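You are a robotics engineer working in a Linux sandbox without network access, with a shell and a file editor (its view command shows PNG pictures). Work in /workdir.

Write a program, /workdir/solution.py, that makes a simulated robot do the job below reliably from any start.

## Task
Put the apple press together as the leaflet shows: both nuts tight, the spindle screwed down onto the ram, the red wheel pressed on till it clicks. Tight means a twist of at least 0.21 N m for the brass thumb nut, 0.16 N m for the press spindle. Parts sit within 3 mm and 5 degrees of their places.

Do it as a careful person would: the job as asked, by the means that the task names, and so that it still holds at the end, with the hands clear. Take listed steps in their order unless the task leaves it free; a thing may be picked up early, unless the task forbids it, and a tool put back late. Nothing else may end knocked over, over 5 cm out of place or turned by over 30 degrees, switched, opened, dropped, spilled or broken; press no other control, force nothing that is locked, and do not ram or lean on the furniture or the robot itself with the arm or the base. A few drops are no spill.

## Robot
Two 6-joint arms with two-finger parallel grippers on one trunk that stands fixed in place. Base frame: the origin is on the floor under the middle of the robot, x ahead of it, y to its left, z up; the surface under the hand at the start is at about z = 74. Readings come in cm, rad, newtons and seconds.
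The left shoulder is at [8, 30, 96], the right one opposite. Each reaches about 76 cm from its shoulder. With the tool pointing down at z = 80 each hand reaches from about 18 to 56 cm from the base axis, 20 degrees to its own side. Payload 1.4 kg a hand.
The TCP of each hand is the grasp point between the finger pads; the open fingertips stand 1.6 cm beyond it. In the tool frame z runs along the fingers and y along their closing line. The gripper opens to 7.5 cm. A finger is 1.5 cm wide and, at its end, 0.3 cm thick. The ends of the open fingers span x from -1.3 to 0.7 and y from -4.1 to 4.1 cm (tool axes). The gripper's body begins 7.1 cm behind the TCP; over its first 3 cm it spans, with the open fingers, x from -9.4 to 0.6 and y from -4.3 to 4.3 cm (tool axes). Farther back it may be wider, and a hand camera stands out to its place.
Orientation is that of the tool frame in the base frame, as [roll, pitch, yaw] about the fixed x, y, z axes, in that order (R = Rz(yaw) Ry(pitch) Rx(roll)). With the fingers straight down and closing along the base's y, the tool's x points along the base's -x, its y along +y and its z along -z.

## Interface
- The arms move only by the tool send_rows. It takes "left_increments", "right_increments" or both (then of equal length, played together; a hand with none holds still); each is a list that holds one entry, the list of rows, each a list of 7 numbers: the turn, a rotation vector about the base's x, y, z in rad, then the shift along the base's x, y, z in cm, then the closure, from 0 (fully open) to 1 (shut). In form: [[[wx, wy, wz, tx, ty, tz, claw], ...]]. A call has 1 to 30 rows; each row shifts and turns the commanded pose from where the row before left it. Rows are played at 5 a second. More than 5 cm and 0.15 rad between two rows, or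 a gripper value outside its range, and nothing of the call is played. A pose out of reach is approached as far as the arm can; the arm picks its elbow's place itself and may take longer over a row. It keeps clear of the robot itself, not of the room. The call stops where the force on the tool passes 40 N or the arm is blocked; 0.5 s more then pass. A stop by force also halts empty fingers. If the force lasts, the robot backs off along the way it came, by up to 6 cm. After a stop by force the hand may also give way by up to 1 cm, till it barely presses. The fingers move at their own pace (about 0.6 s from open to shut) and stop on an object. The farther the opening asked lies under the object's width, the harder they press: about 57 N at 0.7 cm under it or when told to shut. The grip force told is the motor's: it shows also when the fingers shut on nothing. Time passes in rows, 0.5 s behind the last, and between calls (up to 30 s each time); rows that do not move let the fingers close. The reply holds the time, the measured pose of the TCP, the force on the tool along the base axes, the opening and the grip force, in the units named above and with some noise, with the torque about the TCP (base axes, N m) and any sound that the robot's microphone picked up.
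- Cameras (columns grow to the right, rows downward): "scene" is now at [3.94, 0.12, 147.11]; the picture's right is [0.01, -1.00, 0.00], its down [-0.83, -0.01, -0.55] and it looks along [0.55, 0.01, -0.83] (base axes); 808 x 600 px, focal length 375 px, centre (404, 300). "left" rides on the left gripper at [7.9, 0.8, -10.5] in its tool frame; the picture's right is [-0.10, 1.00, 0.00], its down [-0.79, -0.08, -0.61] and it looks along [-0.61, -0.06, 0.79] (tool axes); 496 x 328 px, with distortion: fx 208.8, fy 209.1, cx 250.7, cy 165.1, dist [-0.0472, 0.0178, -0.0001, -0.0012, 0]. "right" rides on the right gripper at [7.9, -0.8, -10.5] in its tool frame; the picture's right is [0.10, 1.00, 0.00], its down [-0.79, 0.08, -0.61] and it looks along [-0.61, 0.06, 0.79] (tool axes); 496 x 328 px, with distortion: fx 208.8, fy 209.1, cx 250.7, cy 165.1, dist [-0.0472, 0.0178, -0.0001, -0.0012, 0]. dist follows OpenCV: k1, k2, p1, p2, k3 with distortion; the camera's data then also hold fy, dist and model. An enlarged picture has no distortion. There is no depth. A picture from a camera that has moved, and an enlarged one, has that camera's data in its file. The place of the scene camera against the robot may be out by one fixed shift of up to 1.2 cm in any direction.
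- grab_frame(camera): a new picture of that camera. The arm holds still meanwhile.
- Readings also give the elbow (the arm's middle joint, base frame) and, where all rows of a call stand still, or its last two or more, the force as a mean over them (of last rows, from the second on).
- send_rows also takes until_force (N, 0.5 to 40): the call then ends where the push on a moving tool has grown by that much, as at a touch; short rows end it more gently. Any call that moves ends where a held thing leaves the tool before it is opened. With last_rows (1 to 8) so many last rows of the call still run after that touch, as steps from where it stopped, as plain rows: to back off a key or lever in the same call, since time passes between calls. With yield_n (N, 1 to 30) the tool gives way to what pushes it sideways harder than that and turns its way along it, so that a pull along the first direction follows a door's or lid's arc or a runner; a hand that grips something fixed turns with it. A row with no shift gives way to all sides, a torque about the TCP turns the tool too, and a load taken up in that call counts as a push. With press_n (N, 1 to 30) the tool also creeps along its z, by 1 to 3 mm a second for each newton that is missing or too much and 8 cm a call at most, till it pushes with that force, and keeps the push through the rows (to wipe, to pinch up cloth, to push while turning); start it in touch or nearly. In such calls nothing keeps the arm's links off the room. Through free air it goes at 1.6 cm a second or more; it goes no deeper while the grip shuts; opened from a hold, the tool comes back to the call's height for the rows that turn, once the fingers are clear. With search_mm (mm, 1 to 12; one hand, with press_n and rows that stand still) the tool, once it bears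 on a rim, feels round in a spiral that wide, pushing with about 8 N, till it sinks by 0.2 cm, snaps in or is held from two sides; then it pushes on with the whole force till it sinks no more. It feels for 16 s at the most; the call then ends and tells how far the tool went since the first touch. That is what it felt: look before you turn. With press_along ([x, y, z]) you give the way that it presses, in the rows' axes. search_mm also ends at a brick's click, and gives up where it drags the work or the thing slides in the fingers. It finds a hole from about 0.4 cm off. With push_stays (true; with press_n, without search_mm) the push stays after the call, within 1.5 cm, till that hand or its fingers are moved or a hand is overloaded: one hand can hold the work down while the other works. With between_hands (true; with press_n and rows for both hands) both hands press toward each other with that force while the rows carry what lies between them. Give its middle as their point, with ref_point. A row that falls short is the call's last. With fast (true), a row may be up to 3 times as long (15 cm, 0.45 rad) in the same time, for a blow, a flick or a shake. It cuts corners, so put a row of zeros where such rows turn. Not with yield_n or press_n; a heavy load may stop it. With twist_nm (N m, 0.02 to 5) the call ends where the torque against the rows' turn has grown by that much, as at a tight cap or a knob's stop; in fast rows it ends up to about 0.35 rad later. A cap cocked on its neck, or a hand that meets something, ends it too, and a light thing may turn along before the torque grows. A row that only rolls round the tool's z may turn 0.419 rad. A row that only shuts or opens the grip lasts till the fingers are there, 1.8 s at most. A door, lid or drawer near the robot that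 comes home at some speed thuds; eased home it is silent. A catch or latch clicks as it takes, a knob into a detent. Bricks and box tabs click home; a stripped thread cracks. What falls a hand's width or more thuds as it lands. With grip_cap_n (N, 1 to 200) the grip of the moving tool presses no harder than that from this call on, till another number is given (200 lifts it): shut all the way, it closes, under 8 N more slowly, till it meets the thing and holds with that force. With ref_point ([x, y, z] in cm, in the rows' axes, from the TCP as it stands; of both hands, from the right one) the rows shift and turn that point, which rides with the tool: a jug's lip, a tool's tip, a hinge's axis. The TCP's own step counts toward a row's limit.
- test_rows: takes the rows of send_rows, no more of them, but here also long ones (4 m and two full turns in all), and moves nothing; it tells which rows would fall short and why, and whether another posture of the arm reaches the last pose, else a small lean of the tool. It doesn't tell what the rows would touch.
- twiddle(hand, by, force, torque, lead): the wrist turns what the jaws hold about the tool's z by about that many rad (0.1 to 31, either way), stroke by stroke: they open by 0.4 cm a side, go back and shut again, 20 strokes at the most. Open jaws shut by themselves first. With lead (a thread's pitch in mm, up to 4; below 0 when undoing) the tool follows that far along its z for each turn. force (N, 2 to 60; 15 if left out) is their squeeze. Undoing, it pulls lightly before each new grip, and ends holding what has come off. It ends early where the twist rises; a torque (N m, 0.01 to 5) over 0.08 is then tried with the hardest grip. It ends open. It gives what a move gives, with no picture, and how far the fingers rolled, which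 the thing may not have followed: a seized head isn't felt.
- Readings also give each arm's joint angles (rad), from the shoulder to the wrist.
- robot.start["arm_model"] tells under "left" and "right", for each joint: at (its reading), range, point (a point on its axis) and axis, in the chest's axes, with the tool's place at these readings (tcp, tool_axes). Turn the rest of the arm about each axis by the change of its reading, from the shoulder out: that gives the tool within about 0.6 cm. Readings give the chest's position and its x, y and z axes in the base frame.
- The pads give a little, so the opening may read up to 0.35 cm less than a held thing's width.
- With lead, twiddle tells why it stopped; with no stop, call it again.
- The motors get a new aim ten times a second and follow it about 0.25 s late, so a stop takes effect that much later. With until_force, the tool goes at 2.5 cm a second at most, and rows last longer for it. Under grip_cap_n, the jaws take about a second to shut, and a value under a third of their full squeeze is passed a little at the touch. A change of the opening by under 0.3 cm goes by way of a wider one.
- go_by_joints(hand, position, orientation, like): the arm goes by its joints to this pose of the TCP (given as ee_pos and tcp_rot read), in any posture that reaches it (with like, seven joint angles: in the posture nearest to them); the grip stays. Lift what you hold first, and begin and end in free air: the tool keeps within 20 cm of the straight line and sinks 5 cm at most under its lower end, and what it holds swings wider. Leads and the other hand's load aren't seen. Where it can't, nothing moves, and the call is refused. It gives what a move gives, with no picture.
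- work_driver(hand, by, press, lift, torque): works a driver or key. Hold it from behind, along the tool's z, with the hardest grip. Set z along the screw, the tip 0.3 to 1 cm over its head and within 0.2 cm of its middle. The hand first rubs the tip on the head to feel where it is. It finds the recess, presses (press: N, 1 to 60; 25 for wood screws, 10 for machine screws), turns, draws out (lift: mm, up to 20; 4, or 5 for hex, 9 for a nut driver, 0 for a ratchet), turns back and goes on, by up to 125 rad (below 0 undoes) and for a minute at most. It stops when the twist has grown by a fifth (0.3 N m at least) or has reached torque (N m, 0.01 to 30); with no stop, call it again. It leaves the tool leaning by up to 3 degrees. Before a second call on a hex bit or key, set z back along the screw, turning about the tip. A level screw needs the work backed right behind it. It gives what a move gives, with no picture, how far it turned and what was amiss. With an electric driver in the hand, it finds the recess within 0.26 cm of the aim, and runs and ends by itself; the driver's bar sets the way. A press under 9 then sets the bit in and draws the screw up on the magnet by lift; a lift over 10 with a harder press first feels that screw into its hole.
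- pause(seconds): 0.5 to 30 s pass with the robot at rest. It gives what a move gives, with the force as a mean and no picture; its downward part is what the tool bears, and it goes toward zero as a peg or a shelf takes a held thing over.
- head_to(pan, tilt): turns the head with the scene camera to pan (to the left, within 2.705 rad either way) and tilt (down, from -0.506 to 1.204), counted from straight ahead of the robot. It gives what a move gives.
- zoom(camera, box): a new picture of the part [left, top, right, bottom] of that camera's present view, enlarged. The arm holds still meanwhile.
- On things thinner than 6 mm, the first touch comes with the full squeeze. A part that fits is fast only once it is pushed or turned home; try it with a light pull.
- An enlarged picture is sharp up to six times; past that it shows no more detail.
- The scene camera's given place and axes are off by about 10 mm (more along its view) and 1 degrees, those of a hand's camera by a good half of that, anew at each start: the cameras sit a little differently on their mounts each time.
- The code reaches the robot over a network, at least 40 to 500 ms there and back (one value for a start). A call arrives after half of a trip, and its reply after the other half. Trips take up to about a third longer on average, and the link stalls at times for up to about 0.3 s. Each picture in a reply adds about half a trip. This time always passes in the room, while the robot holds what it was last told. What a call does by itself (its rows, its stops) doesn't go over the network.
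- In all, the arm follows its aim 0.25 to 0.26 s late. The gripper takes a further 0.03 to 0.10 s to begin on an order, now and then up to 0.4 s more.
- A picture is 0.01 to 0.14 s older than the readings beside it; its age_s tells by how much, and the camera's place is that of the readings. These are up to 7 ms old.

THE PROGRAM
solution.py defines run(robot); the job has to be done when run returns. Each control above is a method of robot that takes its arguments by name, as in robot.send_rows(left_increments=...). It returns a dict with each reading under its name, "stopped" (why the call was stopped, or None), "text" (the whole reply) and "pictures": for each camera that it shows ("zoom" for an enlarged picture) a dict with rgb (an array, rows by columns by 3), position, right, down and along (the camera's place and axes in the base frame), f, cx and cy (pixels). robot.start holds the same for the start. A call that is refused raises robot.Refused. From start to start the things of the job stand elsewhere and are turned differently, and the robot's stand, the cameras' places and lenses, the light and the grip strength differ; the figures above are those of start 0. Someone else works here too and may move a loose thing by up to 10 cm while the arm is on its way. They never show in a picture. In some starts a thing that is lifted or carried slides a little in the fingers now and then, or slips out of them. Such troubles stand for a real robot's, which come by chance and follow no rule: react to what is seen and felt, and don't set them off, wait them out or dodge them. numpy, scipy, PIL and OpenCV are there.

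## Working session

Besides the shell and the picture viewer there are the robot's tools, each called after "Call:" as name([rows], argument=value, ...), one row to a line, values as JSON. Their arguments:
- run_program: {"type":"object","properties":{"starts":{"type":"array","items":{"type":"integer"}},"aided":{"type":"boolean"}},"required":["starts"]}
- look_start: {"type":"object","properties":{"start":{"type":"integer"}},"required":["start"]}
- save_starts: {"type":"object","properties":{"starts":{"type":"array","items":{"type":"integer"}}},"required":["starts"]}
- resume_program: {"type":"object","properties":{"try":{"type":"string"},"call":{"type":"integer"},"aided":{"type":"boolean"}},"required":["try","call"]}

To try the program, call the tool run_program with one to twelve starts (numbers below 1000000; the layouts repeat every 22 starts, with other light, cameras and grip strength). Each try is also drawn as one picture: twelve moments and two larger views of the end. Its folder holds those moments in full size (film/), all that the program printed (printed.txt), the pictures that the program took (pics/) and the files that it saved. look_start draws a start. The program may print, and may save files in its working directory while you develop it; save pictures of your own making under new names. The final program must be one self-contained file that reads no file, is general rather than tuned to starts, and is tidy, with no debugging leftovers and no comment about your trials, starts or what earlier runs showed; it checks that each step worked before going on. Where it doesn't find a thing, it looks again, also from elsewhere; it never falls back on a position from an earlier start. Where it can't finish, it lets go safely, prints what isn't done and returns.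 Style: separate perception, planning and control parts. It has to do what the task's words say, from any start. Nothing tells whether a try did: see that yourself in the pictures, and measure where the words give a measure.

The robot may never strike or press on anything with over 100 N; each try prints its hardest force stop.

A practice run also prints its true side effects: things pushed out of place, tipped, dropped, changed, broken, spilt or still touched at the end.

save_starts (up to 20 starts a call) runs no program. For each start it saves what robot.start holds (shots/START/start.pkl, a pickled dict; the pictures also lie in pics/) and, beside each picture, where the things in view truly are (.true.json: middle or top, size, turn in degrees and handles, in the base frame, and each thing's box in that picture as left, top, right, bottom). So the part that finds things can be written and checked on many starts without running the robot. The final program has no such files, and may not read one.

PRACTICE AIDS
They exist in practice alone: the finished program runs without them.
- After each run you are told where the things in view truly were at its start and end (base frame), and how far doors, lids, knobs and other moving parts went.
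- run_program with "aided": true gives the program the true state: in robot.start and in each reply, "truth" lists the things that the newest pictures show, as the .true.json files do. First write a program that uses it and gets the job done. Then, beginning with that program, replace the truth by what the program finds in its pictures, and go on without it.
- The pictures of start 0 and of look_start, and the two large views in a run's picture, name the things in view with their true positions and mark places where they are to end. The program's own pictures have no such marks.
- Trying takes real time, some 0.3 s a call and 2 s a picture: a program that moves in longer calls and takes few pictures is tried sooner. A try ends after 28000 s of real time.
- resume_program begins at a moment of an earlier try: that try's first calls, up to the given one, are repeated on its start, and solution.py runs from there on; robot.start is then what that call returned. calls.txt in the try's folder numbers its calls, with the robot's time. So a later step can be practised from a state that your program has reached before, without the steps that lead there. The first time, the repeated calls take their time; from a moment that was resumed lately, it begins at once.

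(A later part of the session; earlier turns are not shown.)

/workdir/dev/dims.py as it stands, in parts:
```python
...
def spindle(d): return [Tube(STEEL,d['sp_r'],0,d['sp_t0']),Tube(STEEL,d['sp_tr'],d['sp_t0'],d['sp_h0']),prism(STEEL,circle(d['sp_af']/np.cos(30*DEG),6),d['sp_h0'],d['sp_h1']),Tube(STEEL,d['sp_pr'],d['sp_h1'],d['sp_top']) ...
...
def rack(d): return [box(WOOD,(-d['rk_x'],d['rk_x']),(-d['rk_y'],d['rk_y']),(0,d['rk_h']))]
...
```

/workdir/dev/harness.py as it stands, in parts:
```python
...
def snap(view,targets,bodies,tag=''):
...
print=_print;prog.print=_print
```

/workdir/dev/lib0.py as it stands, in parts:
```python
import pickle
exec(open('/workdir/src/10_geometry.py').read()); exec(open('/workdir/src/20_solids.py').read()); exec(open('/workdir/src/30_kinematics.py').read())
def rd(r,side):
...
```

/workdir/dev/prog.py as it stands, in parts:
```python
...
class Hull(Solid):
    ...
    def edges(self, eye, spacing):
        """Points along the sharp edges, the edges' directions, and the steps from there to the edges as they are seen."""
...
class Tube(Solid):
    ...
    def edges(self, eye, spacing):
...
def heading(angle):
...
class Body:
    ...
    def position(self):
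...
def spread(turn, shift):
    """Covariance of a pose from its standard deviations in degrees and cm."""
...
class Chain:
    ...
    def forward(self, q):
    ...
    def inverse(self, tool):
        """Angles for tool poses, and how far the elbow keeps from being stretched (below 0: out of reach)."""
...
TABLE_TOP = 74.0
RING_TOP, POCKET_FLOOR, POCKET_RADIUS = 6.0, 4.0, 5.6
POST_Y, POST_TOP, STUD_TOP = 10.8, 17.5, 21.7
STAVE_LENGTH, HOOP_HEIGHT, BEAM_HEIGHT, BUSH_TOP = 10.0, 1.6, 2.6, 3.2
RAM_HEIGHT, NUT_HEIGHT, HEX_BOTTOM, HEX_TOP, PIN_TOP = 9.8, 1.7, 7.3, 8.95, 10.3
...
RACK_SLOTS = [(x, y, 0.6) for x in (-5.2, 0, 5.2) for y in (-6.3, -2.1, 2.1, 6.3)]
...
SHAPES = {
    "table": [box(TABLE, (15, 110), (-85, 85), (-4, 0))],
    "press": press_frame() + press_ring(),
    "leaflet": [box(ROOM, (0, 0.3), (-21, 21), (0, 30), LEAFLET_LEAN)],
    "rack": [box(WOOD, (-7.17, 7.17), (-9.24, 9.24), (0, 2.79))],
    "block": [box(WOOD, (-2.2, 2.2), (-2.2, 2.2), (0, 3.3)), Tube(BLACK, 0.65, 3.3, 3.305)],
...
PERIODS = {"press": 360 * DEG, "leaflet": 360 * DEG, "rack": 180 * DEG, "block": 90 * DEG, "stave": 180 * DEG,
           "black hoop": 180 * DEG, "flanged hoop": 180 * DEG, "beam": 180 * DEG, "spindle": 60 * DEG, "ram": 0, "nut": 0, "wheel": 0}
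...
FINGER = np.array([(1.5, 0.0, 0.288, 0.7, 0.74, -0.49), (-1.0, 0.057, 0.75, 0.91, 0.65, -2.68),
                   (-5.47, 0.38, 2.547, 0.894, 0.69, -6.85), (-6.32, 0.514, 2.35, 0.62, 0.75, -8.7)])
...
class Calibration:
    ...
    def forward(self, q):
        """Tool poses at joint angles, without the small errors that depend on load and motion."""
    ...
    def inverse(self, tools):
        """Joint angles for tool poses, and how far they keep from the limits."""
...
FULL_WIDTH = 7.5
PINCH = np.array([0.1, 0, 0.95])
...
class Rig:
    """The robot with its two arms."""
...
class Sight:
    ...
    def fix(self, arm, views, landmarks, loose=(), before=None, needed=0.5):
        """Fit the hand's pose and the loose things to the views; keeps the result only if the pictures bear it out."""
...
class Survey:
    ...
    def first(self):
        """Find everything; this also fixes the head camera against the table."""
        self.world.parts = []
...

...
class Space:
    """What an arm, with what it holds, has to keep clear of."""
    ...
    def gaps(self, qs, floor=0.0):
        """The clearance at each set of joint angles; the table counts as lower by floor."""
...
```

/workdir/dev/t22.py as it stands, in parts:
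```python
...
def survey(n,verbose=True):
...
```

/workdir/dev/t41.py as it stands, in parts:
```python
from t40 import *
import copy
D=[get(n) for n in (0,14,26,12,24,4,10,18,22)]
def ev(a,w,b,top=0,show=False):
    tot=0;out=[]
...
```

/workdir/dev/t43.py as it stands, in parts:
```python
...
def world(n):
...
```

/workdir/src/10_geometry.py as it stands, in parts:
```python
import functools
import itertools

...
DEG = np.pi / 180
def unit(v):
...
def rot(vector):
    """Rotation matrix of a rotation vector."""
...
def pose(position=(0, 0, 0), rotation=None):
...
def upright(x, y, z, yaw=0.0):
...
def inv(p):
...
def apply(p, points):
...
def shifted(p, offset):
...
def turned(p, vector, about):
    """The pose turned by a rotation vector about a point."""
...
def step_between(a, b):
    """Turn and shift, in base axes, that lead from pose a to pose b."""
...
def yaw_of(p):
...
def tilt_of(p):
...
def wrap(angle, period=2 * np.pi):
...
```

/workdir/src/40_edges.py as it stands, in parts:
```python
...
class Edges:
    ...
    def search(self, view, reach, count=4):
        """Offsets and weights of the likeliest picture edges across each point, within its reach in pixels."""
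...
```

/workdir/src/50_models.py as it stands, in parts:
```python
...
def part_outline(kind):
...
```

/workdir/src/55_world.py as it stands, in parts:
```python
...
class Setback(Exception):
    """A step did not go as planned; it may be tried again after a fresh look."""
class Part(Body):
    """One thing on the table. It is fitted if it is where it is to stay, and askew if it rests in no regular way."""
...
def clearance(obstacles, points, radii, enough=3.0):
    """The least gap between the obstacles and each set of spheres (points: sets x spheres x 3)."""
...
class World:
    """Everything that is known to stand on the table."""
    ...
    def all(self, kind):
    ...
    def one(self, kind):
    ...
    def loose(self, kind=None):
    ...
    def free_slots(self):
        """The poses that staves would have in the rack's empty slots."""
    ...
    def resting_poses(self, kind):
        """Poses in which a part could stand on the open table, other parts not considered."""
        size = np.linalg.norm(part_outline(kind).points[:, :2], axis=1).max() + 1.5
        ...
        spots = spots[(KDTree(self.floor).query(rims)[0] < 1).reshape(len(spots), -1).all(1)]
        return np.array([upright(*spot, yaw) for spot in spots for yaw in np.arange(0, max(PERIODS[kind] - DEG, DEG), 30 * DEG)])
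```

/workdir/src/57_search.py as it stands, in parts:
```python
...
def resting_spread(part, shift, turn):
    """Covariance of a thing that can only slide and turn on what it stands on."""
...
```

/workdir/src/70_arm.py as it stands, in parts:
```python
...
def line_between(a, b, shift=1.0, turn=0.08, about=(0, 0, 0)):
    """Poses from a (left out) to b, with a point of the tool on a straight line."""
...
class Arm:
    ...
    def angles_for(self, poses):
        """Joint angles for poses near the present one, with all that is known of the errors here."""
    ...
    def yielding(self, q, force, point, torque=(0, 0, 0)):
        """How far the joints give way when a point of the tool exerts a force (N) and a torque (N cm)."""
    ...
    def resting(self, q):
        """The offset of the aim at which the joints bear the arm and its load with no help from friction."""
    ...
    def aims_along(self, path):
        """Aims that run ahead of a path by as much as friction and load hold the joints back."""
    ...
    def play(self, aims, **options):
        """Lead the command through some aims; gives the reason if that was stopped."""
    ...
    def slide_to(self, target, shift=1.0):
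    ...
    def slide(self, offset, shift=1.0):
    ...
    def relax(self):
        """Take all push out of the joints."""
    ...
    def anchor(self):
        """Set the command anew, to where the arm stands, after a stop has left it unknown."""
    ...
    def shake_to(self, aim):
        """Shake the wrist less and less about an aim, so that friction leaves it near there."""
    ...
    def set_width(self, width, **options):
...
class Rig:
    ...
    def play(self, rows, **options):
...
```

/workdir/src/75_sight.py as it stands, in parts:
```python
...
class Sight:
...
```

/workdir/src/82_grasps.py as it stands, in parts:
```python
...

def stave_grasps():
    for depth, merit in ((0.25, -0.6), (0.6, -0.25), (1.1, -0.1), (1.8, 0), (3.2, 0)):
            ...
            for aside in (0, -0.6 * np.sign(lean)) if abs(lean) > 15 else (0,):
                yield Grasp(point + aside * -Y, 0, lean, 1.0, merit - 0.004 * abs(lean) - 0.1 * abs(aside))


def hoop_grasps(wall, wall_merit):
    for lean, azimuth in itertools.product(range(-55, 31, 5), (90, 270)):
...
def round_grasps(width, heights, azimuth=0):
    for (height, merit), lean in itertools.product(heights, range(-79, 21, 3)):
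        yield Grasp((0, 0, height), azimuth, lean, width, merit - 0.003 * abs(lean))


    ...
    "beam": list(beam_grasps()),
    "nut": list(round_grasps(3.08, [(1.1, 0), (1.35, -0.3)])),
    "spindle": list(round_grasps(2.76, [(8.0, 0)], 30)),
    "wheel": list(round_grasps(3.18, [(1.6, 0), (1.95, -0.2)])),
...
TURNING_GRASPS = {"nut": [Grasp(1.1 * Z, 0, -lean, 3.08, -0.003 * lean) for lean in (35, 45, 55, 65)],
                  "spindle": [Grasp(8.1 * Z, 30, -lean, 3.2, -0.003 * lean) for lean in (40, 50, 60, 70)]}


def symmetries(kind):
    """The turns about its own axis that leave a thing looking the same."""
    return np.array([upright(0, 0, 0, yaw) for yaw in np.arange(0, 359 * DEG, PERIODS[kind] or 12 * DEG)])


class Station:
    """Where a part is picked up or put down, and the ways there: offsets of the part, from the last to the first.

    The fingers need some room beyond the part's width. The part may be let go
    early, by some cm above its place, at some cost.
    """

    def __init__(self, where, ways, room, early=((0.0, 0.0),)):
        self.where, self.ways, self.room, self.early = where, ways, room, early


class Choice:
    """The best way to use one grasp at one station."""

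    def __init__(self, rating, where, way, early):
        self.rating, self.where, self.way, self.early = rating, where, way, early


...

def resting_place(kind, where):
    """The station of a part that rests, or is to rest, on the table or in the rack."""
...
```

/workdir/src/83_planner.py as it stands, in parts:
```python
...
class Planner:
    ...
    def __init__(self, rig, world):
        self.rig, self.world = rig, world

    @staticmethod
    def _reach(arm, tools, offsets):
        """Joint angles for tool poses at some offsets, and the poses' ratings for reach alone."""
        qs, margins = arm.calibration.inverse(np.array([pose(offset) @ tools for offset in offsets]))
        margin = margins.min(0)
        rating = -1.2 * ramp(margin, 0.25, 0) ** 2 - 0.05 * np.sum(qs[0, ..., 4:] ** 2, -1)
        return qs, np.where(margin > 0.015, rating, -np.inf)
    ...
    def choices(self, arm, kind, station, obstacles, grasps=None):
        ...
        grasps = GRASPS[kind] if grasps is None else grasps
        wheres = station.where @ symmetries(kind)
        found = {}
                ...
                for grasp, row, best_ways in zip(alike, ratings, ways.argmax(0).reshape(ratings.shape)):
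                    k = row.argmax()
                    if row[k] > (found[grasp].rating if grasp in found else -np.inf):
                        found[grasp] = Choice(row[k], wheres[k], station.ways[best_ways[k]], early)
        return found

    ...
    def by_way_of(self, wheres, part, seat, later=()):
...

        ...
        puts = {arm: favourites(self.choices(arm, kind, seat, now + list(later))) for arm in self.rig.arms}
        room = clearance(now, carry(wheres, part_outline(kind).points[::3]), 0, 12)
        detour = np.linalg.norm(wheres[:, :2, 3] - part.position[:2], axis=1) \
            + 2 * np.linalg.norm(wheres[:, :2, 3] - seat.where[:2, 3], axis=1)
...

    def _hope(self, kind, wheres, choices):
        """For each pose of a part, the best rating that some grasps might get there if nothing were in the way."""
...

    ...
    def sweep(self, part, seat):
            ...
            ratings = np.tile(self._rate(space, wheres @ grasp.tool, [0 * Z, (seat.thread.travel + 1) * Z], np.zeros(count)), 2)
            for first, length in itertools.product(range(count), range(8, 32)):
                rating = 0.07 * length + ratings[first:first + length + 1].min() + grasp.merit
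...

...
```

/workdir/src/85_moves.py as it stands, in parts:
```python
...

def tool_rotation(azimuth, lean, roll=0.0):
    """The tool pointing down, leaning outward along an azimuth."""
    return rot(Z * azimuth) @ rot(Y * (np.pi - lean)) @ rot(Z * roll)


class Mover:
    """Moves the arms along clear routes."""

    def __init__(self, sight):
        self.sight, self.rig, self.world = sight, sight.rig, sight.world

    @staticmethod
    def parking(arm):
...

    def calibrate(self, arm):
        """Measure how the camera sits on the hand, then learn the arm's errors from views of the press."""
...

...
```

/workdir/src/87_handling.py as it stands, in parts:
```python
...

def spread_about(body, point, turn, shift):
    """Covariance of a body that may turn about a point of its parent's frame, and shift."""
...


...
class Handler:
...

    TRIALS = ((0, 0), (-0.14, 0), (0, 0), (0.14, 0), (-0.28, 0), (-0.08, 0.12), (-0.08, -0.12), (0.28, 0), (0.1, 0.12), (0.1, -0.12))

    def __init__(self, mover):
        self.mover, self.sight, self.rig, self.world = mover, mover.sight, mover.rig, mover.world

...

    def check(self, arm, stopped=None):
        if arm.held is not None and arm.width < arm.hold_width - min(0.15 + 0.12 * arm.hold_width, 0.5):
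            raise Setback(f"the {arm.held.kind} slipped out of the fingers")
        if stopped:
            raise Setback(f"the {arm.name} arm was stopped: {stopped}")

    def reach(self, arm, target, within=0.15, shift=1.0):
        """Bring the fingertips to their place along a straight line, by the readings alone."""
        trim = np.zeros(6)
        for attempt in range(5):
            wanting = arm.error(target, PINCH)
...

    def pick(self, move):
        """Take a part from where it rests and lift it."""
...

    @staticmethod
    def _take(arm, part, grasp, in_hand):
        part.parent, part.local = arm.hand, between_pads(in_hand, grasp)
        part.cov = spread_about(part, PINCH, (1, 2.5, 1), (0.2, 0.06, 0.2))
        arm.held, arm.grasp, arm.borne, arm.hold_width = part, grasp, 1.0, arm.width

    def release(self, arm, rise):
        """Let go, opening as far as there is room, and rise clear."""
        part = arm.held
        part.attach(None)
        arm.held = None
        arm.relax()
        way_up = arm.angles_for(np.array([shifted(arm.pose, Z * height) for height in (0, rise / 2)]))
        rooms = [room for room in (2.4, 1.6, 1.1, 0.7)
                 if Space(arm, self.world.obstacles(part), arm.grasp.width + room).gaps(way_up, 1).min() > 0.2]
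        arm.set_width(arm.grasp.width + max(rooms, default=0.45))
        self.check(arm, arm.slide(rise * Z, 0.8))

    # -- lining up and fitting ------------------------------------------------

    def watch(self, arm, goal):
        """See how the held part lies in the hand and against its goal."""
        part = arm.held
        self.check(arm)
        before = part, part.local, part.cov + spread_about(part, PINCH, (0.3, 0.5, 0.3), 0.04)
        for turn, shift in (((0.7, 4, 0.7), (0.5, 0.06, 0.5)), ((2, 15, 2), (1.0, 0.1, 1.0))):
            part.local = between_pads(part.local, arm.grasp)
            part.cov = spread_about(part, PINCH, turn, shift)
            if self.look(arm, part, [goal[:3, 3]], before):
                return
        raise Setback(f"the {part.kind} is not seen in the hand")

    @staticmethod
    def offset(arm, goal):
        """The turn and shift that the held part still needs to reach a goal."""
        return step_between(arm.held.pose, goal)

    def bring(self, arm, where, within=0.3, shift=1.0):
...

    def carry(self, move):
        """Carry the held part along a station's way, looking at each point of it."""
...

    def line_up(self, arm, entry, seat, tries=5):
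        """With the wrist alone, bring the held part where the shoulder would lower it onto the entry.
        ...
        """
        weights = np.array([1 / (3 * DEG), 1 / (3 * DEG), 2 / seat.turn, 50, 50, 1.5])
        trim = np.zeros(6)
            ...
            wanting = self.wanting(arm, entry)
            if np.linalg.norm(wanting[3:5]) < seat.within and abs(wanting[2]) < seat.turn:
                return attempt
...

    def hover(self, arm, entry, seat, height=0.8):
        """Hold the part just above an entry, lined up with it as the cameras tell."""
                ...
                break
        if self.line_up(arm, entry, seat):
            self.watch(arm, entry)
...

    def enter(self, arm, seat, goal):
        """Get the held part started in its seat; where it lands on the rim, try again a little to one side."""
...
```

```bash
cd /workdir; python3 - <<'E'
def sub(f,a,b,c=1):
    s=open(f).read();assert a in s,(f,a);open(f,'w').write(s.replace(a,b,c))
sub('src/10_geometry.py','import functools\n','import copy\nimport functools\n')
# ---- grasps
sub('src/82_grasps.py','''                yield Grasp(point + aside * -Y, 0, lean, 1.0, merit - 0.004 * abs(lean) - 0.1 * abs(aside))
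''','''                yield Grasp(point + aside * -Y, 0, lean, 1.0, merit - 0.004 * abs(lean) - 0.1 * abs(aside))
            if lean <= -40 and depth > 0.5:
                yield Grasp(point - 0.25 * X, 90, lean, 2.4, merit - 0.004 * abs(lean) - 0.3)
''')
sub('src/82_grasps.py','''itertools.product(heights, range(-79, 21, 3)):''','''itertools.product(heights, [*range(-79, 21, 3), -51, -53, -54]):''')
sub('src/82_grasps.py','''[(1.1, 0), (1.35, -0.3)]''','''[(1.1, 0), (1.4, -0.3)]''')
sub('src/82_grasps.py','''    "spindle": list(round_grasps(2.76, [(8.0, 0)], 30)),''','''    "spindle": [*round_grasps(3.18, [(8.0, 0)]), *round_grasps(3.18, [(8.0, -0.1)], 30)],''')
sub('src/82_grasps.py','''def symmetries(kind):
    """The turns about its own axis that leave a thing looking the same."""
    return np.array([upright(0, 0, 0, yaw) for yaw in np.arange(0, 359 * DEG, PERIODS[kind] or 12 * DEG)])
''','''# Where the fingertips press to drag a part: how far beyond its axis, and at what height.
DRAG_POINTS = {"nut": (0.7, NUT_HEIGHT), "wheel": (-2.8, 0.8)}


def symmetries(kind, fallen=False):
    """The turns that leave a thing looking the same; a fallen stave may also be taken by its other end."""
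    turns = np.array([upright(0, 0, 0, yaw) for yaw in np.arange(0, 359 * DEG, PERIODS[kind] or 12 * DEG)])
    return np.vstack([turns, pose(STAVE_LENGTH * Z, rot(X * np.pi)) @ turns]) if fallen and kind == "stave" else turns
''')
sub('src/82_grasps.py','''for lean in (40, 50, 60, 70)]}

''','''for lean in (40, 50, 60, 70)]}
''')
s=open('src/82_grasps.py').read()
a=s.index('class Station:');b=s.index('class Choice:')
s=s[:a]+'''class Station:
    """Where a part is picked up or put down, and the ways there: offsets of the part, from the last to the first.

    The fingers need some room beyond the part's width. The part may be let go
    early, by some cm above its place, at some cost. Where it goes into or onto
    something, it enters at some depth above, within some tolerance sideways.
    """

    TURNS = {"stave": 0.6 * DEG, "beam": 0.4 * DEG, "black hoop": 1.5 * DEG, "flanged hoop": 1.5 * DEG}

    def __init__(self, kind, where, ways, room, early=((0.0, 0.0),), depth=0.0, within=0.07):
        self.kind, self.where, self.ways, self.room, self.early = kind, where, ways, room, early
        self.depth, self.within, self.turn = depth, within, self.TURNS.get(kind, 10 * DEG)
        self.thread, self.snaps = None, False


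'''+s[b:]
a=s.index('def resting_place')
s=s[:a]+'''class Drag:
    """One arm presses its fingertips, at a pose in a part's frame, on that part and draws it along the table."""

    def __init__(self, rating, arm, part, tool, way):
        self.rating, self.arm, self.part, self.tool, self.way = rating, arm, part, tool, way


def resting_place(kind, where):
    """The station of a part that rests, or is to rest, on the table or in the rack."""
    if kind == "stave":
        in_rack = where[2, 3] > TABLE_TOP + 0.3 and tilt_of(where) < 0.5
        return Station(kind, where, [[5 * Z]], 1.2, depth=in_rack * (RACK_TOP - RACK_SLOTS[0][2]))
    return Station(kind, where, [[4 * Z] if kind in ("ram", "spindle") else [4 * Z, 10 * Z]], 1.6)
'''
open('src/82_grasps.py','w').write(s)
sub('src/55_world.py','''        return np.array([upright(*spot, yaw) for spot in spots for yaw in np.arange(0, max(PERIODS[kind] - DEG, DEG), 30 * DEG)])''',
'''        poses = [upright(*spot, yaw) for spot in spots for yaw in np.arange(0, max(PERIODS[kind] - DEG, DEG), 30 * DEG)]
        return np.array(poses + (self.free_slots() if kind == "stave" else []))''')
sub('src/55_world.py','"""Poses in which a part could stand on the open table, other parts not considered."""','"""Poses in which a part could stand on the open table, other parts not considered, or in the rack."""')
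# ---- planner
f='src/83_planner.py'
sub(f,'''        self.rig, self.world = rig, world

''','''        self.rig, self.world = rig, world
        self.failed = []

    def _distrust(self, arm, grasp):
        """What a grasp loses for being like those that have failed."""
        return 0.4 * sum(arm is its_arm and grasp.width == its.width and abs(grasp.lean - its.lean) <= 10 for its_arm, its in self.failed)

''')
sub(f,'wheres = station.where @ symmetries(kind)','wheres = station.where @ symmetries(kind, tilt_of(station.where) > 0.8)')
sub(f,'''                    k = row.argmax()
                    if row[k] > (found[grasp].rating if grasp in found else -np.inf):
                        found[grasp] = Choice(row[k], wheres[k], station.ways[best_ways[k]], early)''','''                    k, rating = row.argmax(), row.max() - self._distrust(arm, grasp) / 2
                    if rating > (found[grasp].rating if grasp in found else -np.inf):
                        found[grasp] = Choice(rating, wheres[k], station.ways[best_ways[k]], early)''')
sub(f,'''        room = clearance(now, carry(wheres, part_outline(kind).points[::3]), 0, 12)
''','''        room = self._room(kind, wheres, now)
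''')
sub(f,'''    def _hope(self''','''    @staticmethod
    def _room(kind, wheres, obstacles):
        """The free room round a part in each of some resting poses; a slot in the rack counts as roomy."""
        room = clearance(obstacles, carry(wheres, part_outline(kind).points[::3]), 0, 12)
        return np.where(wheres[:, 2, 3] > TABLE_TOP + 0.3, 12, room)

    def refuge(self, arm):
        """A station and a choice for setting down what an arm holds, just as it lies in the hand; None if there is none."""
        kind, obstacles, grasp = arm.held.kind, self.world.obstacles(), copy.copy(arm.grasp)
        grasp.tool = inv(arm.held.local)
        wheres = self.world.resting_poses(kind)
        room = self._room(kind, wheres, obstacles)
        hope = self._hope(kind, wheres, {arm: {grasp: Choice(0, None, None, 0)}}) + np.where(room > 2.5, 0.03 * room, -np.inf) \\
            - 0.004 * np.linalg.norm(wheres[:, :2, 3] - arm.pose[:2, 3], axis=1)
        for k in [k for k in np.argsort(-hope)[:60] if np.isfinite(hope[k])]:
            station = resting_place(kind, wheres[k])
            for choice in self.choices(arm, kind, station, obstacles, [grasp]).values():
                return station, choice
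        return None

    def drag(self, part):
        """The best way to draw a part nearer that is too far away to be grasped, or None."""
        obstacles, drags = self.world.obstacles(part), []
        for arm in self.rig.arms if part.kind in DRAG_POINTS else ():
            bearing = np.arctan2(*(part.position - arm.chain.origin)[1::-1])
            point = part.position + DRAG_POINTS[part.kind][0] * heading(bearing) + DRAG_POINTS[part.kind][1] * Z
            rotations = [tool_rotation(bearing, lean * DEG, roll * DEG) for lean in range(40, 69, 4) for roll in (0, -90, 90)]
            tools = np.array([pose(point - rotation @ lowest_tip(rotation), rotation) for rotation in rotations])
            for turn in np.array([0, -25, 25, -50, 50]) * DEG:
                way = -7 * heading(bearing + turn)
                if self._room(part.kind, np.array([shifted(part.pose, way * share) for share in (0.3, 0.6, 1)]), obstacles).min() > 1:
                    ratings = self._rate(Space(arm, obstacles, 0), tools, [0 * Z, 4 * Z, way / 2, way], np.zeros(len(tools)))
                    drags += [Drag(rating - 0.5 * abs(turn), arm, part, inv(part.pose) @ tool, way)
                              for rating, tool in zip(ratings, tools) if np.isfinite(rating)]
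        return best_of(drags)

    def _hope(self''')
sub(f,'range(8, 32)','range(8, 40)')
sub('src/82_grasps.py','''def stave_grasps():''','''def tool_rotation(azimuth, lean, roll=0.0):
    """The tool pointing down, leaning outward along an azimuth."""
    return rot(Z * azimuth) @ rot(Y * (np.pi - lean)) @ rot(Z * roll)


def lowest_tip(rotation):
    """The middle of the lowest edge of the shut fingertips, in the tool's frame."""
    z, _, outer, _, front, back = FINGER[0]
    return min(np.array([(front, 0, z), (back, 0, z), (PINCH[0], outer, z), (PINCH[0], -outer, z)]), key=lambda tip: rotation[2] @ tip)


def stave_grasps():''')
sub('src/85_moves.py','''def tool_rotation(azimuth, lean, roll=0.0):
    """The tool pointing down, leaning outward along an azimuth."""
    return rot(Z * azimuth) @ rot(Y * (np.pi - lean)) @ rot(Z * roll)


''','')
sub('src/85_moves.py','''    def calibrate(self, arm):''','''    def lookouts(self, spots, count):
        """Arms, their joint angles and the spots in view, such that the hand cameras see most of some spots."""
        options = []
        for arm in self.rig.arms:
            tools = [pose((x, arm.side * y, TABLE_TOP + z), tool_rotation(-arm.side * turn * DEG, lean * DEG))
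                     for x, y, z, turn, lean in itertools.product((40, 49, 58), (8, 18, 28, 38), (17, 26), (0, 30, 60, 85), (-5, 15, 35))]
            qs, margins = arm.calibration.inverse(np.array(tools))
            qs = qs[margins > 0.12]
            for q in qs[self.space(arm).gaps(qs) > 2.9]:
                camera = arm.calibration.forward(q) @ arm.camera.local
                x, y, depth = apply(inv(camera), spots).T
                seen = (np.abs(x) < 0.9 * depth) & (y > -0.65 * depth) & (y < 0.1 * depth) & (depth < 42)
                seen[seen] = self.sight.unhidden(camera[:3, 3], spots[seen])
                options.append((arm, q, seen))
        weights = np.ones(len(spots))
        for _ in range(count):
            arm, q, seen = options.pop(int(np.argmax([weights @ option[2] for option in options])))
            weights[seen] *= 0.25
            if seen.any():
                yield arm, q, spots[seen]

    def calibrate(self, arm):''')
E
cat > src/84_seats.py <<'E'


# =============================================================================
# Planning: where each part belongs
# =============================================================================

class Thread:
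    """A screw thread: its pitch and travel, the twist (N m) to tighten it by, and a grip (N) that slips not far above that."""

    def __init__(self, pitch, travel, twist, grip):
        self.pitch, self.travel, self.twist, self.grip = pitch, travel, twist, grip


THREADS = {"nut": Thread(0.125, 0.75, 0.36, 38), "spindle": Thread(0.4, 1.65, 0.3, 28)}


class Seat(Station):
    """A part's place in the press. It may lie on the axis of another part, its carrier."""

    def __init__(self, kind, where, depth, within, ways=None, room=0.8, early=((0.0, 0.0),), carrier=None):
        ways = ways or [[(depth + 2.5) * Z], [(depth + 1.5) * Z - 2 * X]]
        super().__init__(kind, where, [[(depth + 0.8) * Z] + way for way in ways], room, early, depth, within)
        self.thread, self.snaps, self.carrier = THREADS.get(kind), kind == "wheel", carrier
        self.part, self.tight = None, False

    @property
    def done(self):
        return self.part is not None and (self.tight or self.thread is None)

    def holds(self, part):
        """Whether a part sits here, if only loosely on the thread."""
        offset = part.position - self.where[:3, 3]
        yaw = wrap(yaw_of(part.pose) - yaw_of(self.where), PERIODS[self.kind]) if self.kind in self.TURNS else 0
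        return part.kind == self.kind and np.linalg.norm(offset[:2]) < 0.4 and tilt_of(part.pose) < 4 * DEG and abs(yaw) < 3.5 * DEG \
            and -0.5 < offset[2] < 0.27 + (self.thread.travel + 0.1 if self.thread else 0)


def stave_seats(press):
    seats = []
    for number in range(12):
        where = press.pose @ upright(0, 0, 0, number * 30 * DEG) @ pose((POCKET_RADIUS, 0, POCKET_FLOOR))
        ways = [[1.2 * where[:3, 0] + height * Z for height in (3.4, 11.5)], [3.4 * Z - 3.5 * where[:3, 0]]]
        seats.append(Seat("stave", where, RING_TOP - POCKET_FLOOR, 0.07, ways, 0.4, ((0, 0), (0.7, 0.15), (1.2, 0.4), (1.5, 0.8))))
    return seats


def other_seats(press):
    """The seats of all parts but the staves, in the leaflet's order."""
    def at(height, y=0.0, yaw=0.0):
        return press.pose @ upright(0, y, height, yaw)

    stave_top = POCKET_FLOOR + STAVE_LENGTH
    spindle_tip = RING_TOP + RAM_HEIGHT + 0.1
    wheel_foot = spindle_tip + HEX_TOP + 0.2
    return [Seat("black hoop", at(RING_TOP), stave_top - RING_TOP, 0.07, early=((0, 0), (0.7, 0.2), (1.5, 0.5), (2.5, 1.0))),
            Seat("flanged hoop", at(stave_top - 1.4), 1.4, 0.07),
            Seat("ram", at(RING_TOP), stave_top + 0.2 - RING_TOP, 0.1, early=((0, 0), (0.6, 0.4))),
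            Seat("beam", at(POST_TOP, yaw=90 * DEG), STUD_TOP - POST_TOP, 0.06, early=((0, 0), (0.6, 0.3), (1.2, 0.7))),
            *[Seat("nut", at(POST_TOP + BEAM_HEIGHT, side * POST_Y), STUD_TOP - POST_TOP - BEAM_HEIGHT, 0.06,
                   early=((THREADS["nut"].travel, 0),)) for side in (-1, 1)],
            Seat("spindle", at(spindle_tip), POST_TOP + BUSH_TOP - spindle_tip, 0.08,
                 early=((THREADS["spindle"].travel, 0),), carrier="beam"),
            Seat("wheel", at(wheel_foot), spindle_tip + PIN_TOP - wheel_foot, 0.06, carrier="spindle")]
E
python3 - <<'E'
f='/workdir/src/87_handling.py'
s=open(f).read()
def sub(a,b):
    global s
    assert a in s,a;s=s.replace(a,b,1)
a=s.index('    def check(self');b=s.index('    def reach(self')
s=s[:a]+'''    def check(self, arm, stopped=None):
        if arm.held is not None and arm.width < arm.hold_width - min(0.15 + 0.12 * arm.hold_width, 0.5):
            kind = arm.held.kind
            self.world.parts.remove(arm.held)
            arm.held = None
            raise Setback(f"the {kind} slipped out of the fingers")
        if stopped:
            raise Setback(f"the {arm.name} arm was stopped: {stopped}")

'''+s[b:]
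a=s.index('    def pick(self');b=s.index('    @staticmethod\n    def _take')
s=s[:a]+'''    def _close_in(self, arm, part, tool, way, width):
        """Come down over a part along a way, finding the part anew at each point of it."""
        self.mover.go(arm, shifted(part.pose @ tool, way[-1]), width)
        arm.anchor()
        for offset in way[::-1]:
            self.reach(arm, shifted(part.pose @ tool, offset), 0.8, 2.0)
            part.cov = resting_spread(part, 0.1, 1.5) if part.kind == "stave" else resting_spread(part, 0.4, 3)
            if not self.look(arm, part):
                raise Setback(f"the {part.kind} is not where it was")
        self.reach(arm, shifted(part.pose @ tool, way[0]), 0.3)

    def pick(self, move):
        """Take a part from where it rests and lift it."""
        arm, part, grasp, way = move.arm, move.part, move.grasp, move.get.way
        part.local = move.get.where
        self._close_in(arm, part, grasp.tool, way, grasp.width + move.source.room)
        self.reach(arm, part.pose @ grasp.tool, 0.17, 0.7)
        in_hand = inv(arm.pose) @ part.pose
        arm.set_width(0)
        print('   closed',arm.width,grasp.width)
        if not -0.2 < grasp.width - arm.width < (0.55 if part.kind == "spindle" else 0.4):
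            arm.set_width(grasp.width + move.source.room)
            raise Setback(f"the fingers did not close on the {part.kind}")
        self._take(arm, part, grasp, in_hand)
        self.check(arm, arm.slide(way[0], 0.7))

'''+s[b:]
sub('''        part.parent, part.local = arm.hand, between_pads(in_hand, grasp)
''','''        part.parent, part.local, part.askew = arm.hand, between_pads(in_hand, grasp), False
''')
sub('''    # -- lining up and fitting''','''    def drag(self, drag):
        """Press the shut fingertips lightly on a part and draw it along the table."""
        arm, part = drag.arm, drag.part
        self._close_in(arm, part, drag.tool, [4 * Z], 0)
        start = part.pose @ drag.tool
        self.reach(arm, shifted(start, 0.3 * Z), 0.17, 0.7)
        path = arm.angles_for(np.array([start] * 3 + list(line_between(start, shifted(start, drag.way), 0.4))))
        pushes = [arm.yielding(q, -self.DRAG_PUSH * Z, lowest_tip(start[:3, :3])) for q in path]
        self.check(arm, arm.play(np.add(arm.aims_along(path), pushes)))
        part.local = shifted(part.pose, drag.way)
        self.check(arm, arm.slide(4 * Z, 0.7))

    def back_off(self, arm):
        """After a setback: rise clear of the work. A part that is stuck fast is let go where it is."""
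        arm.anchor()
        self.check(arm)
        for _ in range(3):
            if self.mover.space(arm).gaps(arm.q[None])[0] > 1.5:
                return
            height = arm.pose[2, 3]
            self.check(arm, arm.slide(3.5 * Z, 0.7))
            if arm.held is not None and arm.pose[2, 3] < height + 0.8:
                arm.held.askew = True
                self.release(arm, 4)

    # -- lining up and fitting''')
sub('''(0.1, 0.12), (0.1, -0.12))
''','''(0.1, 0.12), (0.1, -0.12))
    DRAG_PUSH, SNAP_PUSHES = 3.0, (3, 5, 8, 12)
''')
a=s.index('    def carry(self');b=s.index('    @staticmethod\n    def drift')
s=s[:a]+'''    def carry(self, arm, put):
        """Carry the held part along a station's way, looking at each point of it."""
        self.mover.go(arm, shifted(put.where, put.way[-1]) @ inv(arm.held.local))
        for offset in put.way[:0:-1]:
            self.bring(arm, shifted(put.where, offset), 0.6)
            self.watch(arm, shifted(put.where, put.way[0]))
            self._check_room(arm, [shifted(put.where, offset) for offset in (put.way[0], put.early * Z)])

    def _check_room(self, arm, wheres):
        """Make sure that the hand can bring its part to some poses, the way the part now lies in it."""
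        qs, margins = arm.calibration.inverse(np.array(wheres) @ inv(arm.held.local))
        print('   room',margins,Space(arm, self.world.obstacles(), arm.width).gaps(qs, 0.25))
        if margins.min() < -0.03 or Space(arm, self.world.obstacles(), arm.width).gaps(qs, 0.25).min() < -0.25:
            raise Setback(f"the {arm.held.kind} has shifted too far in the fingers")

'''+s[b:]
a=s.index('    def enter(self')
s=s[:a]+'''    def snap(self, arm, goal):
        """Push the held part straight down, harder and harder, till it is heard to snap home."""
        q, point = arm.angles_for(shifted(goal, 0.4 * Z) @ inv(arm.held.local)) - arm.q + arm.read, arm.held.local[:3, 3]
        for push in self.SNAP_PUSHES:
            if "snap" in self.rig.sounds or "click" in self.rig.sounds:
                break
            self.check(arm, arm.play([q + arm.resting(q) + arm.yielding(q, -push * Z, point)] * 3))
            print('   push',push,self.offset(arm,goal)[3:],self.rig.sounds)
        self.check(arm, arm.relax())

    def enter(self, arm, station, goal):
        """Get the held part started in its place; where it lands on the rim, try again a little to one side."""
        outward = unit((arm.held.position - arm.camera.position) * (1, 1, 0))
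        for along, across in self.TRIALS:
            entry = shifted(goal, station.depth * Z + along * outward + across * np.cross(Z, outward))
            self.hover(arm, entry, station)
            print('   before dip',self.wanting(arm,entry)[3:5],self.offset(arm,entry)[:3]/DEG,'h %.2f'%-self.offset(arm,entry)[5])
            self.rig.sounds = ""
            self.dip(arm, 1.6 - self.offset(arm, entry)[5])
            if station.snaps:
                self.snap(arm, goal)
            print('   after dip',self.offset(arm,entry)[3:],self.offset(arm,entry)[:3]/DEG)
            if self.offset(arm, entry)[5] > (0.7 if station.snaps else 0.45):
                return
        raise Setback(f"the {arm.held.kind} does not go into its place")

    def lower(self, arm, where):
        """Lower the held part; where it sticks, shake it and push a little harder."""
        for beyond in (0.3, 1.2, 2.4):
            self.check(arm, arm.slide_to(shifted(where, -beyond * Z) @ inv(arm.held.local), 0.5))
            print('   lowered',self.offset(arm,where)[3:],self.offset(arm,where)[:3]/DEG)
            if self.offset(arm, where)[5] < -0.5:
                self.check(arm, arm.shake_to(arm.aim))
            if self.offset(arm, where)[5] > -0.25:
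                return

    def place(self, arm, station, put):
        """Put the held part down at a station, and see how it has come to rest."""
        part, goal = arm.held, put.where
        self.carry(arm, put)
        if station.depth:
            self.enter(arm, station, goal)
        else:
            self.bring(arm, shifted(goal, 1.5 * Z))
            with contextlib.suppress(Unseen):
                self.watch(arm, goal)
        if not station.snaps:
            self.lower(arm, shifted(goal, put.early * Z))
        self.release(arm, 5 if part.kind == "stave" else 4)
        self._inspect(arm, part, shifted(goal, station.thread.travel * Z) if station.thread else goal)

    def _inspect(self, arm, part, goal):
        for part.local, part.cov in ((goal, spread((1.5, 1.5, 2), (0.15, 0.15, 0.6))), (part.local, spread(4, (0.4, 0.4, 1)))):
            if self.look(arm, part):
                part.askew = abs(part.position[2] - goal[2, 3]) > 0.3 or tilt_of(part.pose) > 3 * DEG
                print('   INSPECT',part.kind,step_between(goal,part.pose)[:3]/DEG,step_between(goal,part.pose)[3:])
                if not part.askew and goal[2, 3] < TABLE_TOP + 1:
                    part.local = upright(*part.position[:2], goal[2, 3], yaw_of(part.pose))
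                return
        self.world.parts.remove(part)
        raise Setback(f"the {part.kind} is not where it was put")
'''
sub('raise Setback(f"the {part.kind} is not seen in the hand")','raise Unseen(f"the {part.kind} is not seen in the hand")')
sub('''def spread_about(''','''class Unseen(Setback):
    """The fingers hold something, but the cameras do not find it there."""


def spread_about(''')
s=s.replace('entry, seat, tries','entry, station, tries').replace('seat.turn','station.turn').replace('seat.within','station.within').replace('entry, seat, height','entry, station, height').replace('(arm, entry, seat)','(arm, entry, station)')
open(f,'w').write(s)
f='/workdir/src/10_geometry.py';s=open(f).read();open(f,'w').write('import contextlib\n'+s)
E
cat > src/88_fastening.py <<'E'


# =============================================================================
# Control: screwing parts down
# =============================================================================

class Fastener:
    """Turns nuts and the spindle. The tool leans, so each stroke swings the whole hand round the thread's axis."""

    FRICTION_TWIST, FIRST_TWIST, SEATED = 0.15, 0.25, 0.3

    def __init__(self, handler):
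        self.handler, self.mover, self.rig = handler, handler.mover, handler.rig

    @staticmethod
    def _arc(arm, tool, axis, angle, drop, step):
        """Aims that swing a tool pose round an upright axis."""
        shares = np.linspace(0, 1, int(abs(angle) / step) + 2)[1:]
        return arm.aims_along(arm.angles_for(np.array([shifted(turned(tool, Z * angle * k, axis), -Z * drop * k) for k in shares])))

    def _height(self, arm, seat):
        """How far a part on its thread stands above its seat."""
        part = seat.part
        part.cov = spread((0.4, 0.4, 20 if PERIODS[part.kind] else 0), (0.06, 0.06, 0.2))
        if not self.handler.look(arm, part):
            raise Setback(f"the {part.kind} is not seen on its thread")
        return part.position[2] - seat.where[2, 3]

    def screw(self, seat, sweep):
        """Screw a part that rests on its thread down till it is tight."""
        arm, part, thread, width = sweep.arm, seat.part, seat.thread, sweep.grasp.width + sweep.ROOM
        drop, stiff = thread.pitch * sweep.angle / (2 * np.pi), False

        def start():
            return pose(part.position, sweep.where[:3, :3]) @ sweep.grasp.tool

        self.mover.go(arm, shifted(start(), 2.5 * Z), width)
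        arm.anchor()
        for stroke in range(int(1.5 * thread.travel / drop) + 8):
            if stroke % 3 == 0 or stiff:
                height = self._height(arm, seat)
                print('  stroke',stroke,'height %.2f'%height,'yaw %.0f'%(yaw_of(part.pose)/DEG))
            self.handler.reach(arm, start(), 0.35, 0.7)
            first = arm.pose
            try:
                self._grip(arm, part, thread)
                if height < self.SEATED and (stiff or height < -0.05):
                    seat.tight = self._tighten(arm, part, thread, sweep.angle, drop)
                    stiff = False
                else:
                    stiff = self._spin(arm, part, sweep.angle, drop, height < drop + self.SEATED)
            finally:
                arm.set_width(width, grip_cap_n=200)
            angle = -step_between(first, arm.pose)[2]
            height -= drop * angle / sweep.angle
            part.local = shifted(part.pose @ upright(0, 0, 0, -angle), (seat.where[2, 3] + max(height, 0) - part.position[2]) * Z)
            if seat.tight:
                return self.handler.check(arm, arm.slide(3 * Z))
            self.handler.check(arm, arm.play(self._arc(arm, turned(start(), -Z * angle, part.position), part.position, angle, 0, 8 * DEG)))
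        raise Setback(f"the {part.kind} does not get tight")

    @staticmethod
    def _grip(arm, part, thread):
        arm.set_width(0, grip_cap_n=thread.grip)
        if not 2.4 < arm.width < 3.4:
            raise Setback(f"the fingers did not close on the {part.kind}")

    def _spin(self, arm, part, angle, drop, near_the_end):
        """One stroke; gives whether it met a resistance."""
        first=arm.pose
        aims = self._arc(arm, arm.pose, part.position, -angle, drop + 0.05, (5 if near_the_end else 7.5) * DEG)
        stopped = arm.play(aims, twist_nm=self.FIRST_TWIST) if near_the_end else arm.play(aims)
        print('     spin %.0f Tz %.2f'%(-step_between(first,arm.pose)[2]/DEG,arm.torque[2]),arm.force,'w',arm.width,(apply(arm.pose,PINCH)-part.position).round(2),stopped)
        if stopped:
            arm.anchor()
        return bool(stopped)

    def _tighten(self, arm, part, thread, angle, drop):
        """One stroke in short steps; gives whether the twist has reached its mark."""
        first=arm.pose
        for aim in self._arc(arm, arm.pose, part.position, -angle, drop / 2, 4 * DEG):
            self.handler.check(arm, arm.play([aim]))
            twist = arm.torque[2] + np.cross(arm.pose[:3, 3] - part.position, arm.force)[2] / 100
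            print('     %.0f Tz %.2f %.2f'%(-step_between(first,arm.pose)[2]/DEG,arm.torque[2],twist),arm.force,'w',arm.width,(apply(arm.pose,PINCH)-part.position).round(2))
            if twist > thread.twist + self.FRICTION_TWIST:
                break
        arm.relax()
        return twist > thread.twist + self.FRICTION_TWIST
E
cat > src/95_job.py <<'E'


# =============================================================================
# The job
# =============================================================================

class Job:
    """Works through the seats in the leaflet's order: look, plan, act, and after a setback back off and look again."""

    HEAD_AIMS = ((0.0, 0.95), (0.08, 0.9), (-0.08, 1.0))
    PATIENCE = 12

    def __init__(self, robot):
        self.rig, self.world = Rig(robot), World()
        self.sight, self.planner = Sight(self.rig, self.world), Planner(self.rig, self.world)
        self.survey, self.mover = Survey(self.sight), Mover(self.sight)
        self.handler = Handler(self.mover)
        self.fastener = Fastener(self.handler)
        self.seats, self.to_clear, self.upset = [], [], False
        self.most_done, self.idle_steps = 0, 0

    def run(self):
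        if any(self._attempt(self._get_ready, aim) for aim in self.HEAD_AIMS):
            self._work()
        self._finish()

    def _attempt(self, action, *arguments):
        try:
            action(*arguments)
        except (Setback, self.rig.robot.Refused, np.linalg.LinAlgError) as setback:
            print(f"Setback: {setback}")
            self.upset = True
            return False
        return True

    def _work(self):
        while self.idle_steps < self.PATIENCE and (self.upset or not all(seat.done for seat in self.seats)):
            self._attempt(self._step)
            done = sum(seat.done + (seat.part is not None) for seat in self.seats)
            if done > self.most_done:
                self.most_done, self.idle_steps, self.planner.failed = done, 0, []
            self.idle_steps += 1

    def _finish(self):
        """Leave the hands empty and clear, look at the result and say what is wanting."""
        for _ in range(3):
            if self._attempt(self._clear_hands):
                break
        if self.seats:
            self._attempt(self._look_round)
        undone = [f"{seat.kind} ({'not fitted' if seat.part is None else 'not tight'})" for seat in self.seats if not seat.done]
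        print("Not done: " + (", ".join(undone) or "everything") if undone or not self.seats else "The press is assembled.")

    # -- getting ready --------------------------------------------------------

    def _get_ready(self, head_aim):
        if self.upset:
            self._clear_hands()
        else:
            self.mover.clear_the_view()
        self.survey.first(self.sight.aim_head(*head_aim))
        for arm in (self.rig.right, self.rig.left):
            self.mover.calibrate(arm)
        self._look_out()
        press = self.world.one("press")
        self.seats = self.planner.stave_order(stave_seats(press), self.world.all("stave")) + other_seats(press)
        self.to_clear = [part for part in self.world.loose() if part.kind != "stave" and self.planner.shut_in(part, self._later(part))]

    # -- looking --------------------------------------------------------------

    def _clear_hands(self):
        """After a setback back off and set down what is held; then park both arms."""
        for arm in self.rig.arms if self.upset else ():
            self.handler.back_off(arm)
            if arm.held is not None:
                refuge = self.planner.refuge(arm)
                if refuge is None:
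                    raise Setback(f"no place to set the {arm.held.kind} down")
                self.handler.place(arm, *refuge)
        for arm in sorted(self.rig.arms, key=lambda arm: arm.side * arm.q[0]):
            self.mover.park(arm)
        self.upset = False

    def _look_round(self):
        """Check the loose parts and those fitted last, and search the panorama for what is missing."""
        recent = list(dict.fromkeys(seat.kind for seat in self.seats if seat.part is not None))[-2:]
        doubtful = [part for part in self.world.parts if not part.fitted or part.kind in recent]
        self.survey.refresh(doubtful, [(seat.kind, seat.where) for seat in self.seats if seat.kind in [*recent, self._next_seat().kind]])
        self._take_stock()

    def _look_out(self):
        """Search with the hand cameras, where the head camera cannot see, for what is still missing."""
        for arm, q, spots in self.mover.lookouts(self.survey.hidden_spots(), 5) if self.survey.missing() else ():
            self.mover.go(arm, q, FULL_WIDTH)
            self.sight.fix(arm, [self.sight.hand_view(arm)], [part for part in self.world.parts if part.kind in ("press", "rack")])
            self.survey.search([self.survey.clues_in(self.sight.hand_view(arm, spots, 6))])
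            if not self.survey.missing():
                return

    def _take_stock(self):
        """Note which part sits in which seat."""
        for seat in self.seats:
            if seat.carrier and self.world.one(seat.carrier) and self.world.one(seat.carrier).fitted:
                seat.where[:2, 3] = self.world.one(seat.carrier).position[:2]
            if seat.part not in self.world.parts:
                seat.part, seat.tight = next((part for part in self.world.loose() if seat.holds(part)), None), False
            if seat.part is not None:
                seat.part.fitted, seat.part.askew = True, False

    # -- one step -------------------------------------------------------------

    def _next_seat(self):
        return next((seat for seat in self.seats if not seat.done), self.seats[-1])

    def _seat_for(self, part):
        return next(seat for seat in self.seats if seat.kind == part.kind and seat.part is None)

    def _later(self, part):
        """Stand-ins for the parts that will be in the press when it is a part's turn."""
        before = self.seats[:self.seats.index(self._seat_for(part))]
        return [Part(seat.kind, seat.where) for seat in before if seat.part is None]

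    def _step(self):
        if self.upset or self.to_clear or self._next_seat().kind != "stave" or not self.survey.undisturbed():
            self._clear_hands()
            self._look_round()
            self._look_out()
        seat = self._next_seat()
        if seat.part is None:
            self._carry_out(self._clearing_move() or self._move_toward(seat))
        elif not seat.done:
            self._screw(seat)

    def _aside(self, part):
        return self.planner.aside(part, self._seat_for(part), self._later(part))

    def _clearing_move(self):
        """A move that takes a part away from where the growing press would shut it in."""
        while self.to_clear:
            kind = self.to_clear.pop().kind
            for part in self.world.loose(kind):
                move = self._aside(part) if self.planner.shut_in(part, self._later(part)) else None
                if move is not None:
                    return move
        return None

    def _move_toward(self, seat):
        parts = self.world.loose(seat.kind)
        parts = [part for part in parts if part.askew or tilt_of(part.pose) > 0.2] or parts
        if not parts:
            raise Setback(f"no {seat.kind} is to be found")
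        move = self.planner.next_move(parts, seat)
        if move is None or move.rating < self.planner.AWKWARD:
            blocker = self.planner.blocker(parts, seat)
            move = blocker and self._aside(blocker) or move or best_of(self.planner.drag(part) for part in parts)
        if move is None:
            raise Setback(f"no way to get the {seat.kind} to its place")
        return move

    def _carry_out(self, move):
        if isinstance(move, Drag):
            return self.handler.drag(move)
        self.planner.failed.append((move.arm, move.grasp))
        self.handler.pick(move)
        self.handler.place(move.arm, move.station, move.put)
        self._take_stock()
        if isinstance(move.station, Seat) and not move.part.fitted:
            move.part.askew = True
            raise Setback(f"the {move.part.kind} does not sit right")
        self.planner.failed.pop()

    def _screw(self, seat):
        sweep = self.planner.sweep(seat.part, seat)
        if sweep is None:
            raise Setback(f"no room to turn the {seat.kind}")
        self.fastener.screw(seat, sweep)


def run(robot):
    Job(robot).run()
E
python3 build.py; python3 -c "
import sys;sys.path.insert(0,'dev')
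from harness import *
for k,v in FALLEN.items(): print(k,[x[:3,3].round(2) for x in v])
g=Grasp(10*Z,90,-60,2.4);print(g.tool)
for k in ('ram','spindle'):
  w=FALLEN[k][0]
  for s in SHAPES[k]: print(k,apply(w,s.edges(1e3*Z,.1)[0])[:,2].min().round(2))
"
```

```text
stave [array([-5. ,  0. ,  0.5]), array([0.  , 5.  , 1.18])]
black hoop []
flanged hoop [array([0.  , 0.  , 1.53])]
ram [array([-3.71,  0.  ,  5.04])]
beam [array([0.  , 1.56, 1.8 ])]
nut [array([-0.87,  0.  ,  1.54]), array([0. , 0. , 1.7])]
spindle [array([-5.09, -0.  ,  0.75])]
wheel [array([-0.  ,  0.  ,  2.36])]
[[-0.5   0.    0.87 -0.77]
 [ 0.    1.   -0.    0.  ]
 [-0.87  0.   -0.5  10.56]
 [ 0.    0.    0.    1.  ]]
ram 0.0
ram 0.02
ram 0.1
spindle 0.21
spindle 0.45
spindle -0.01
spindle 1.21
```

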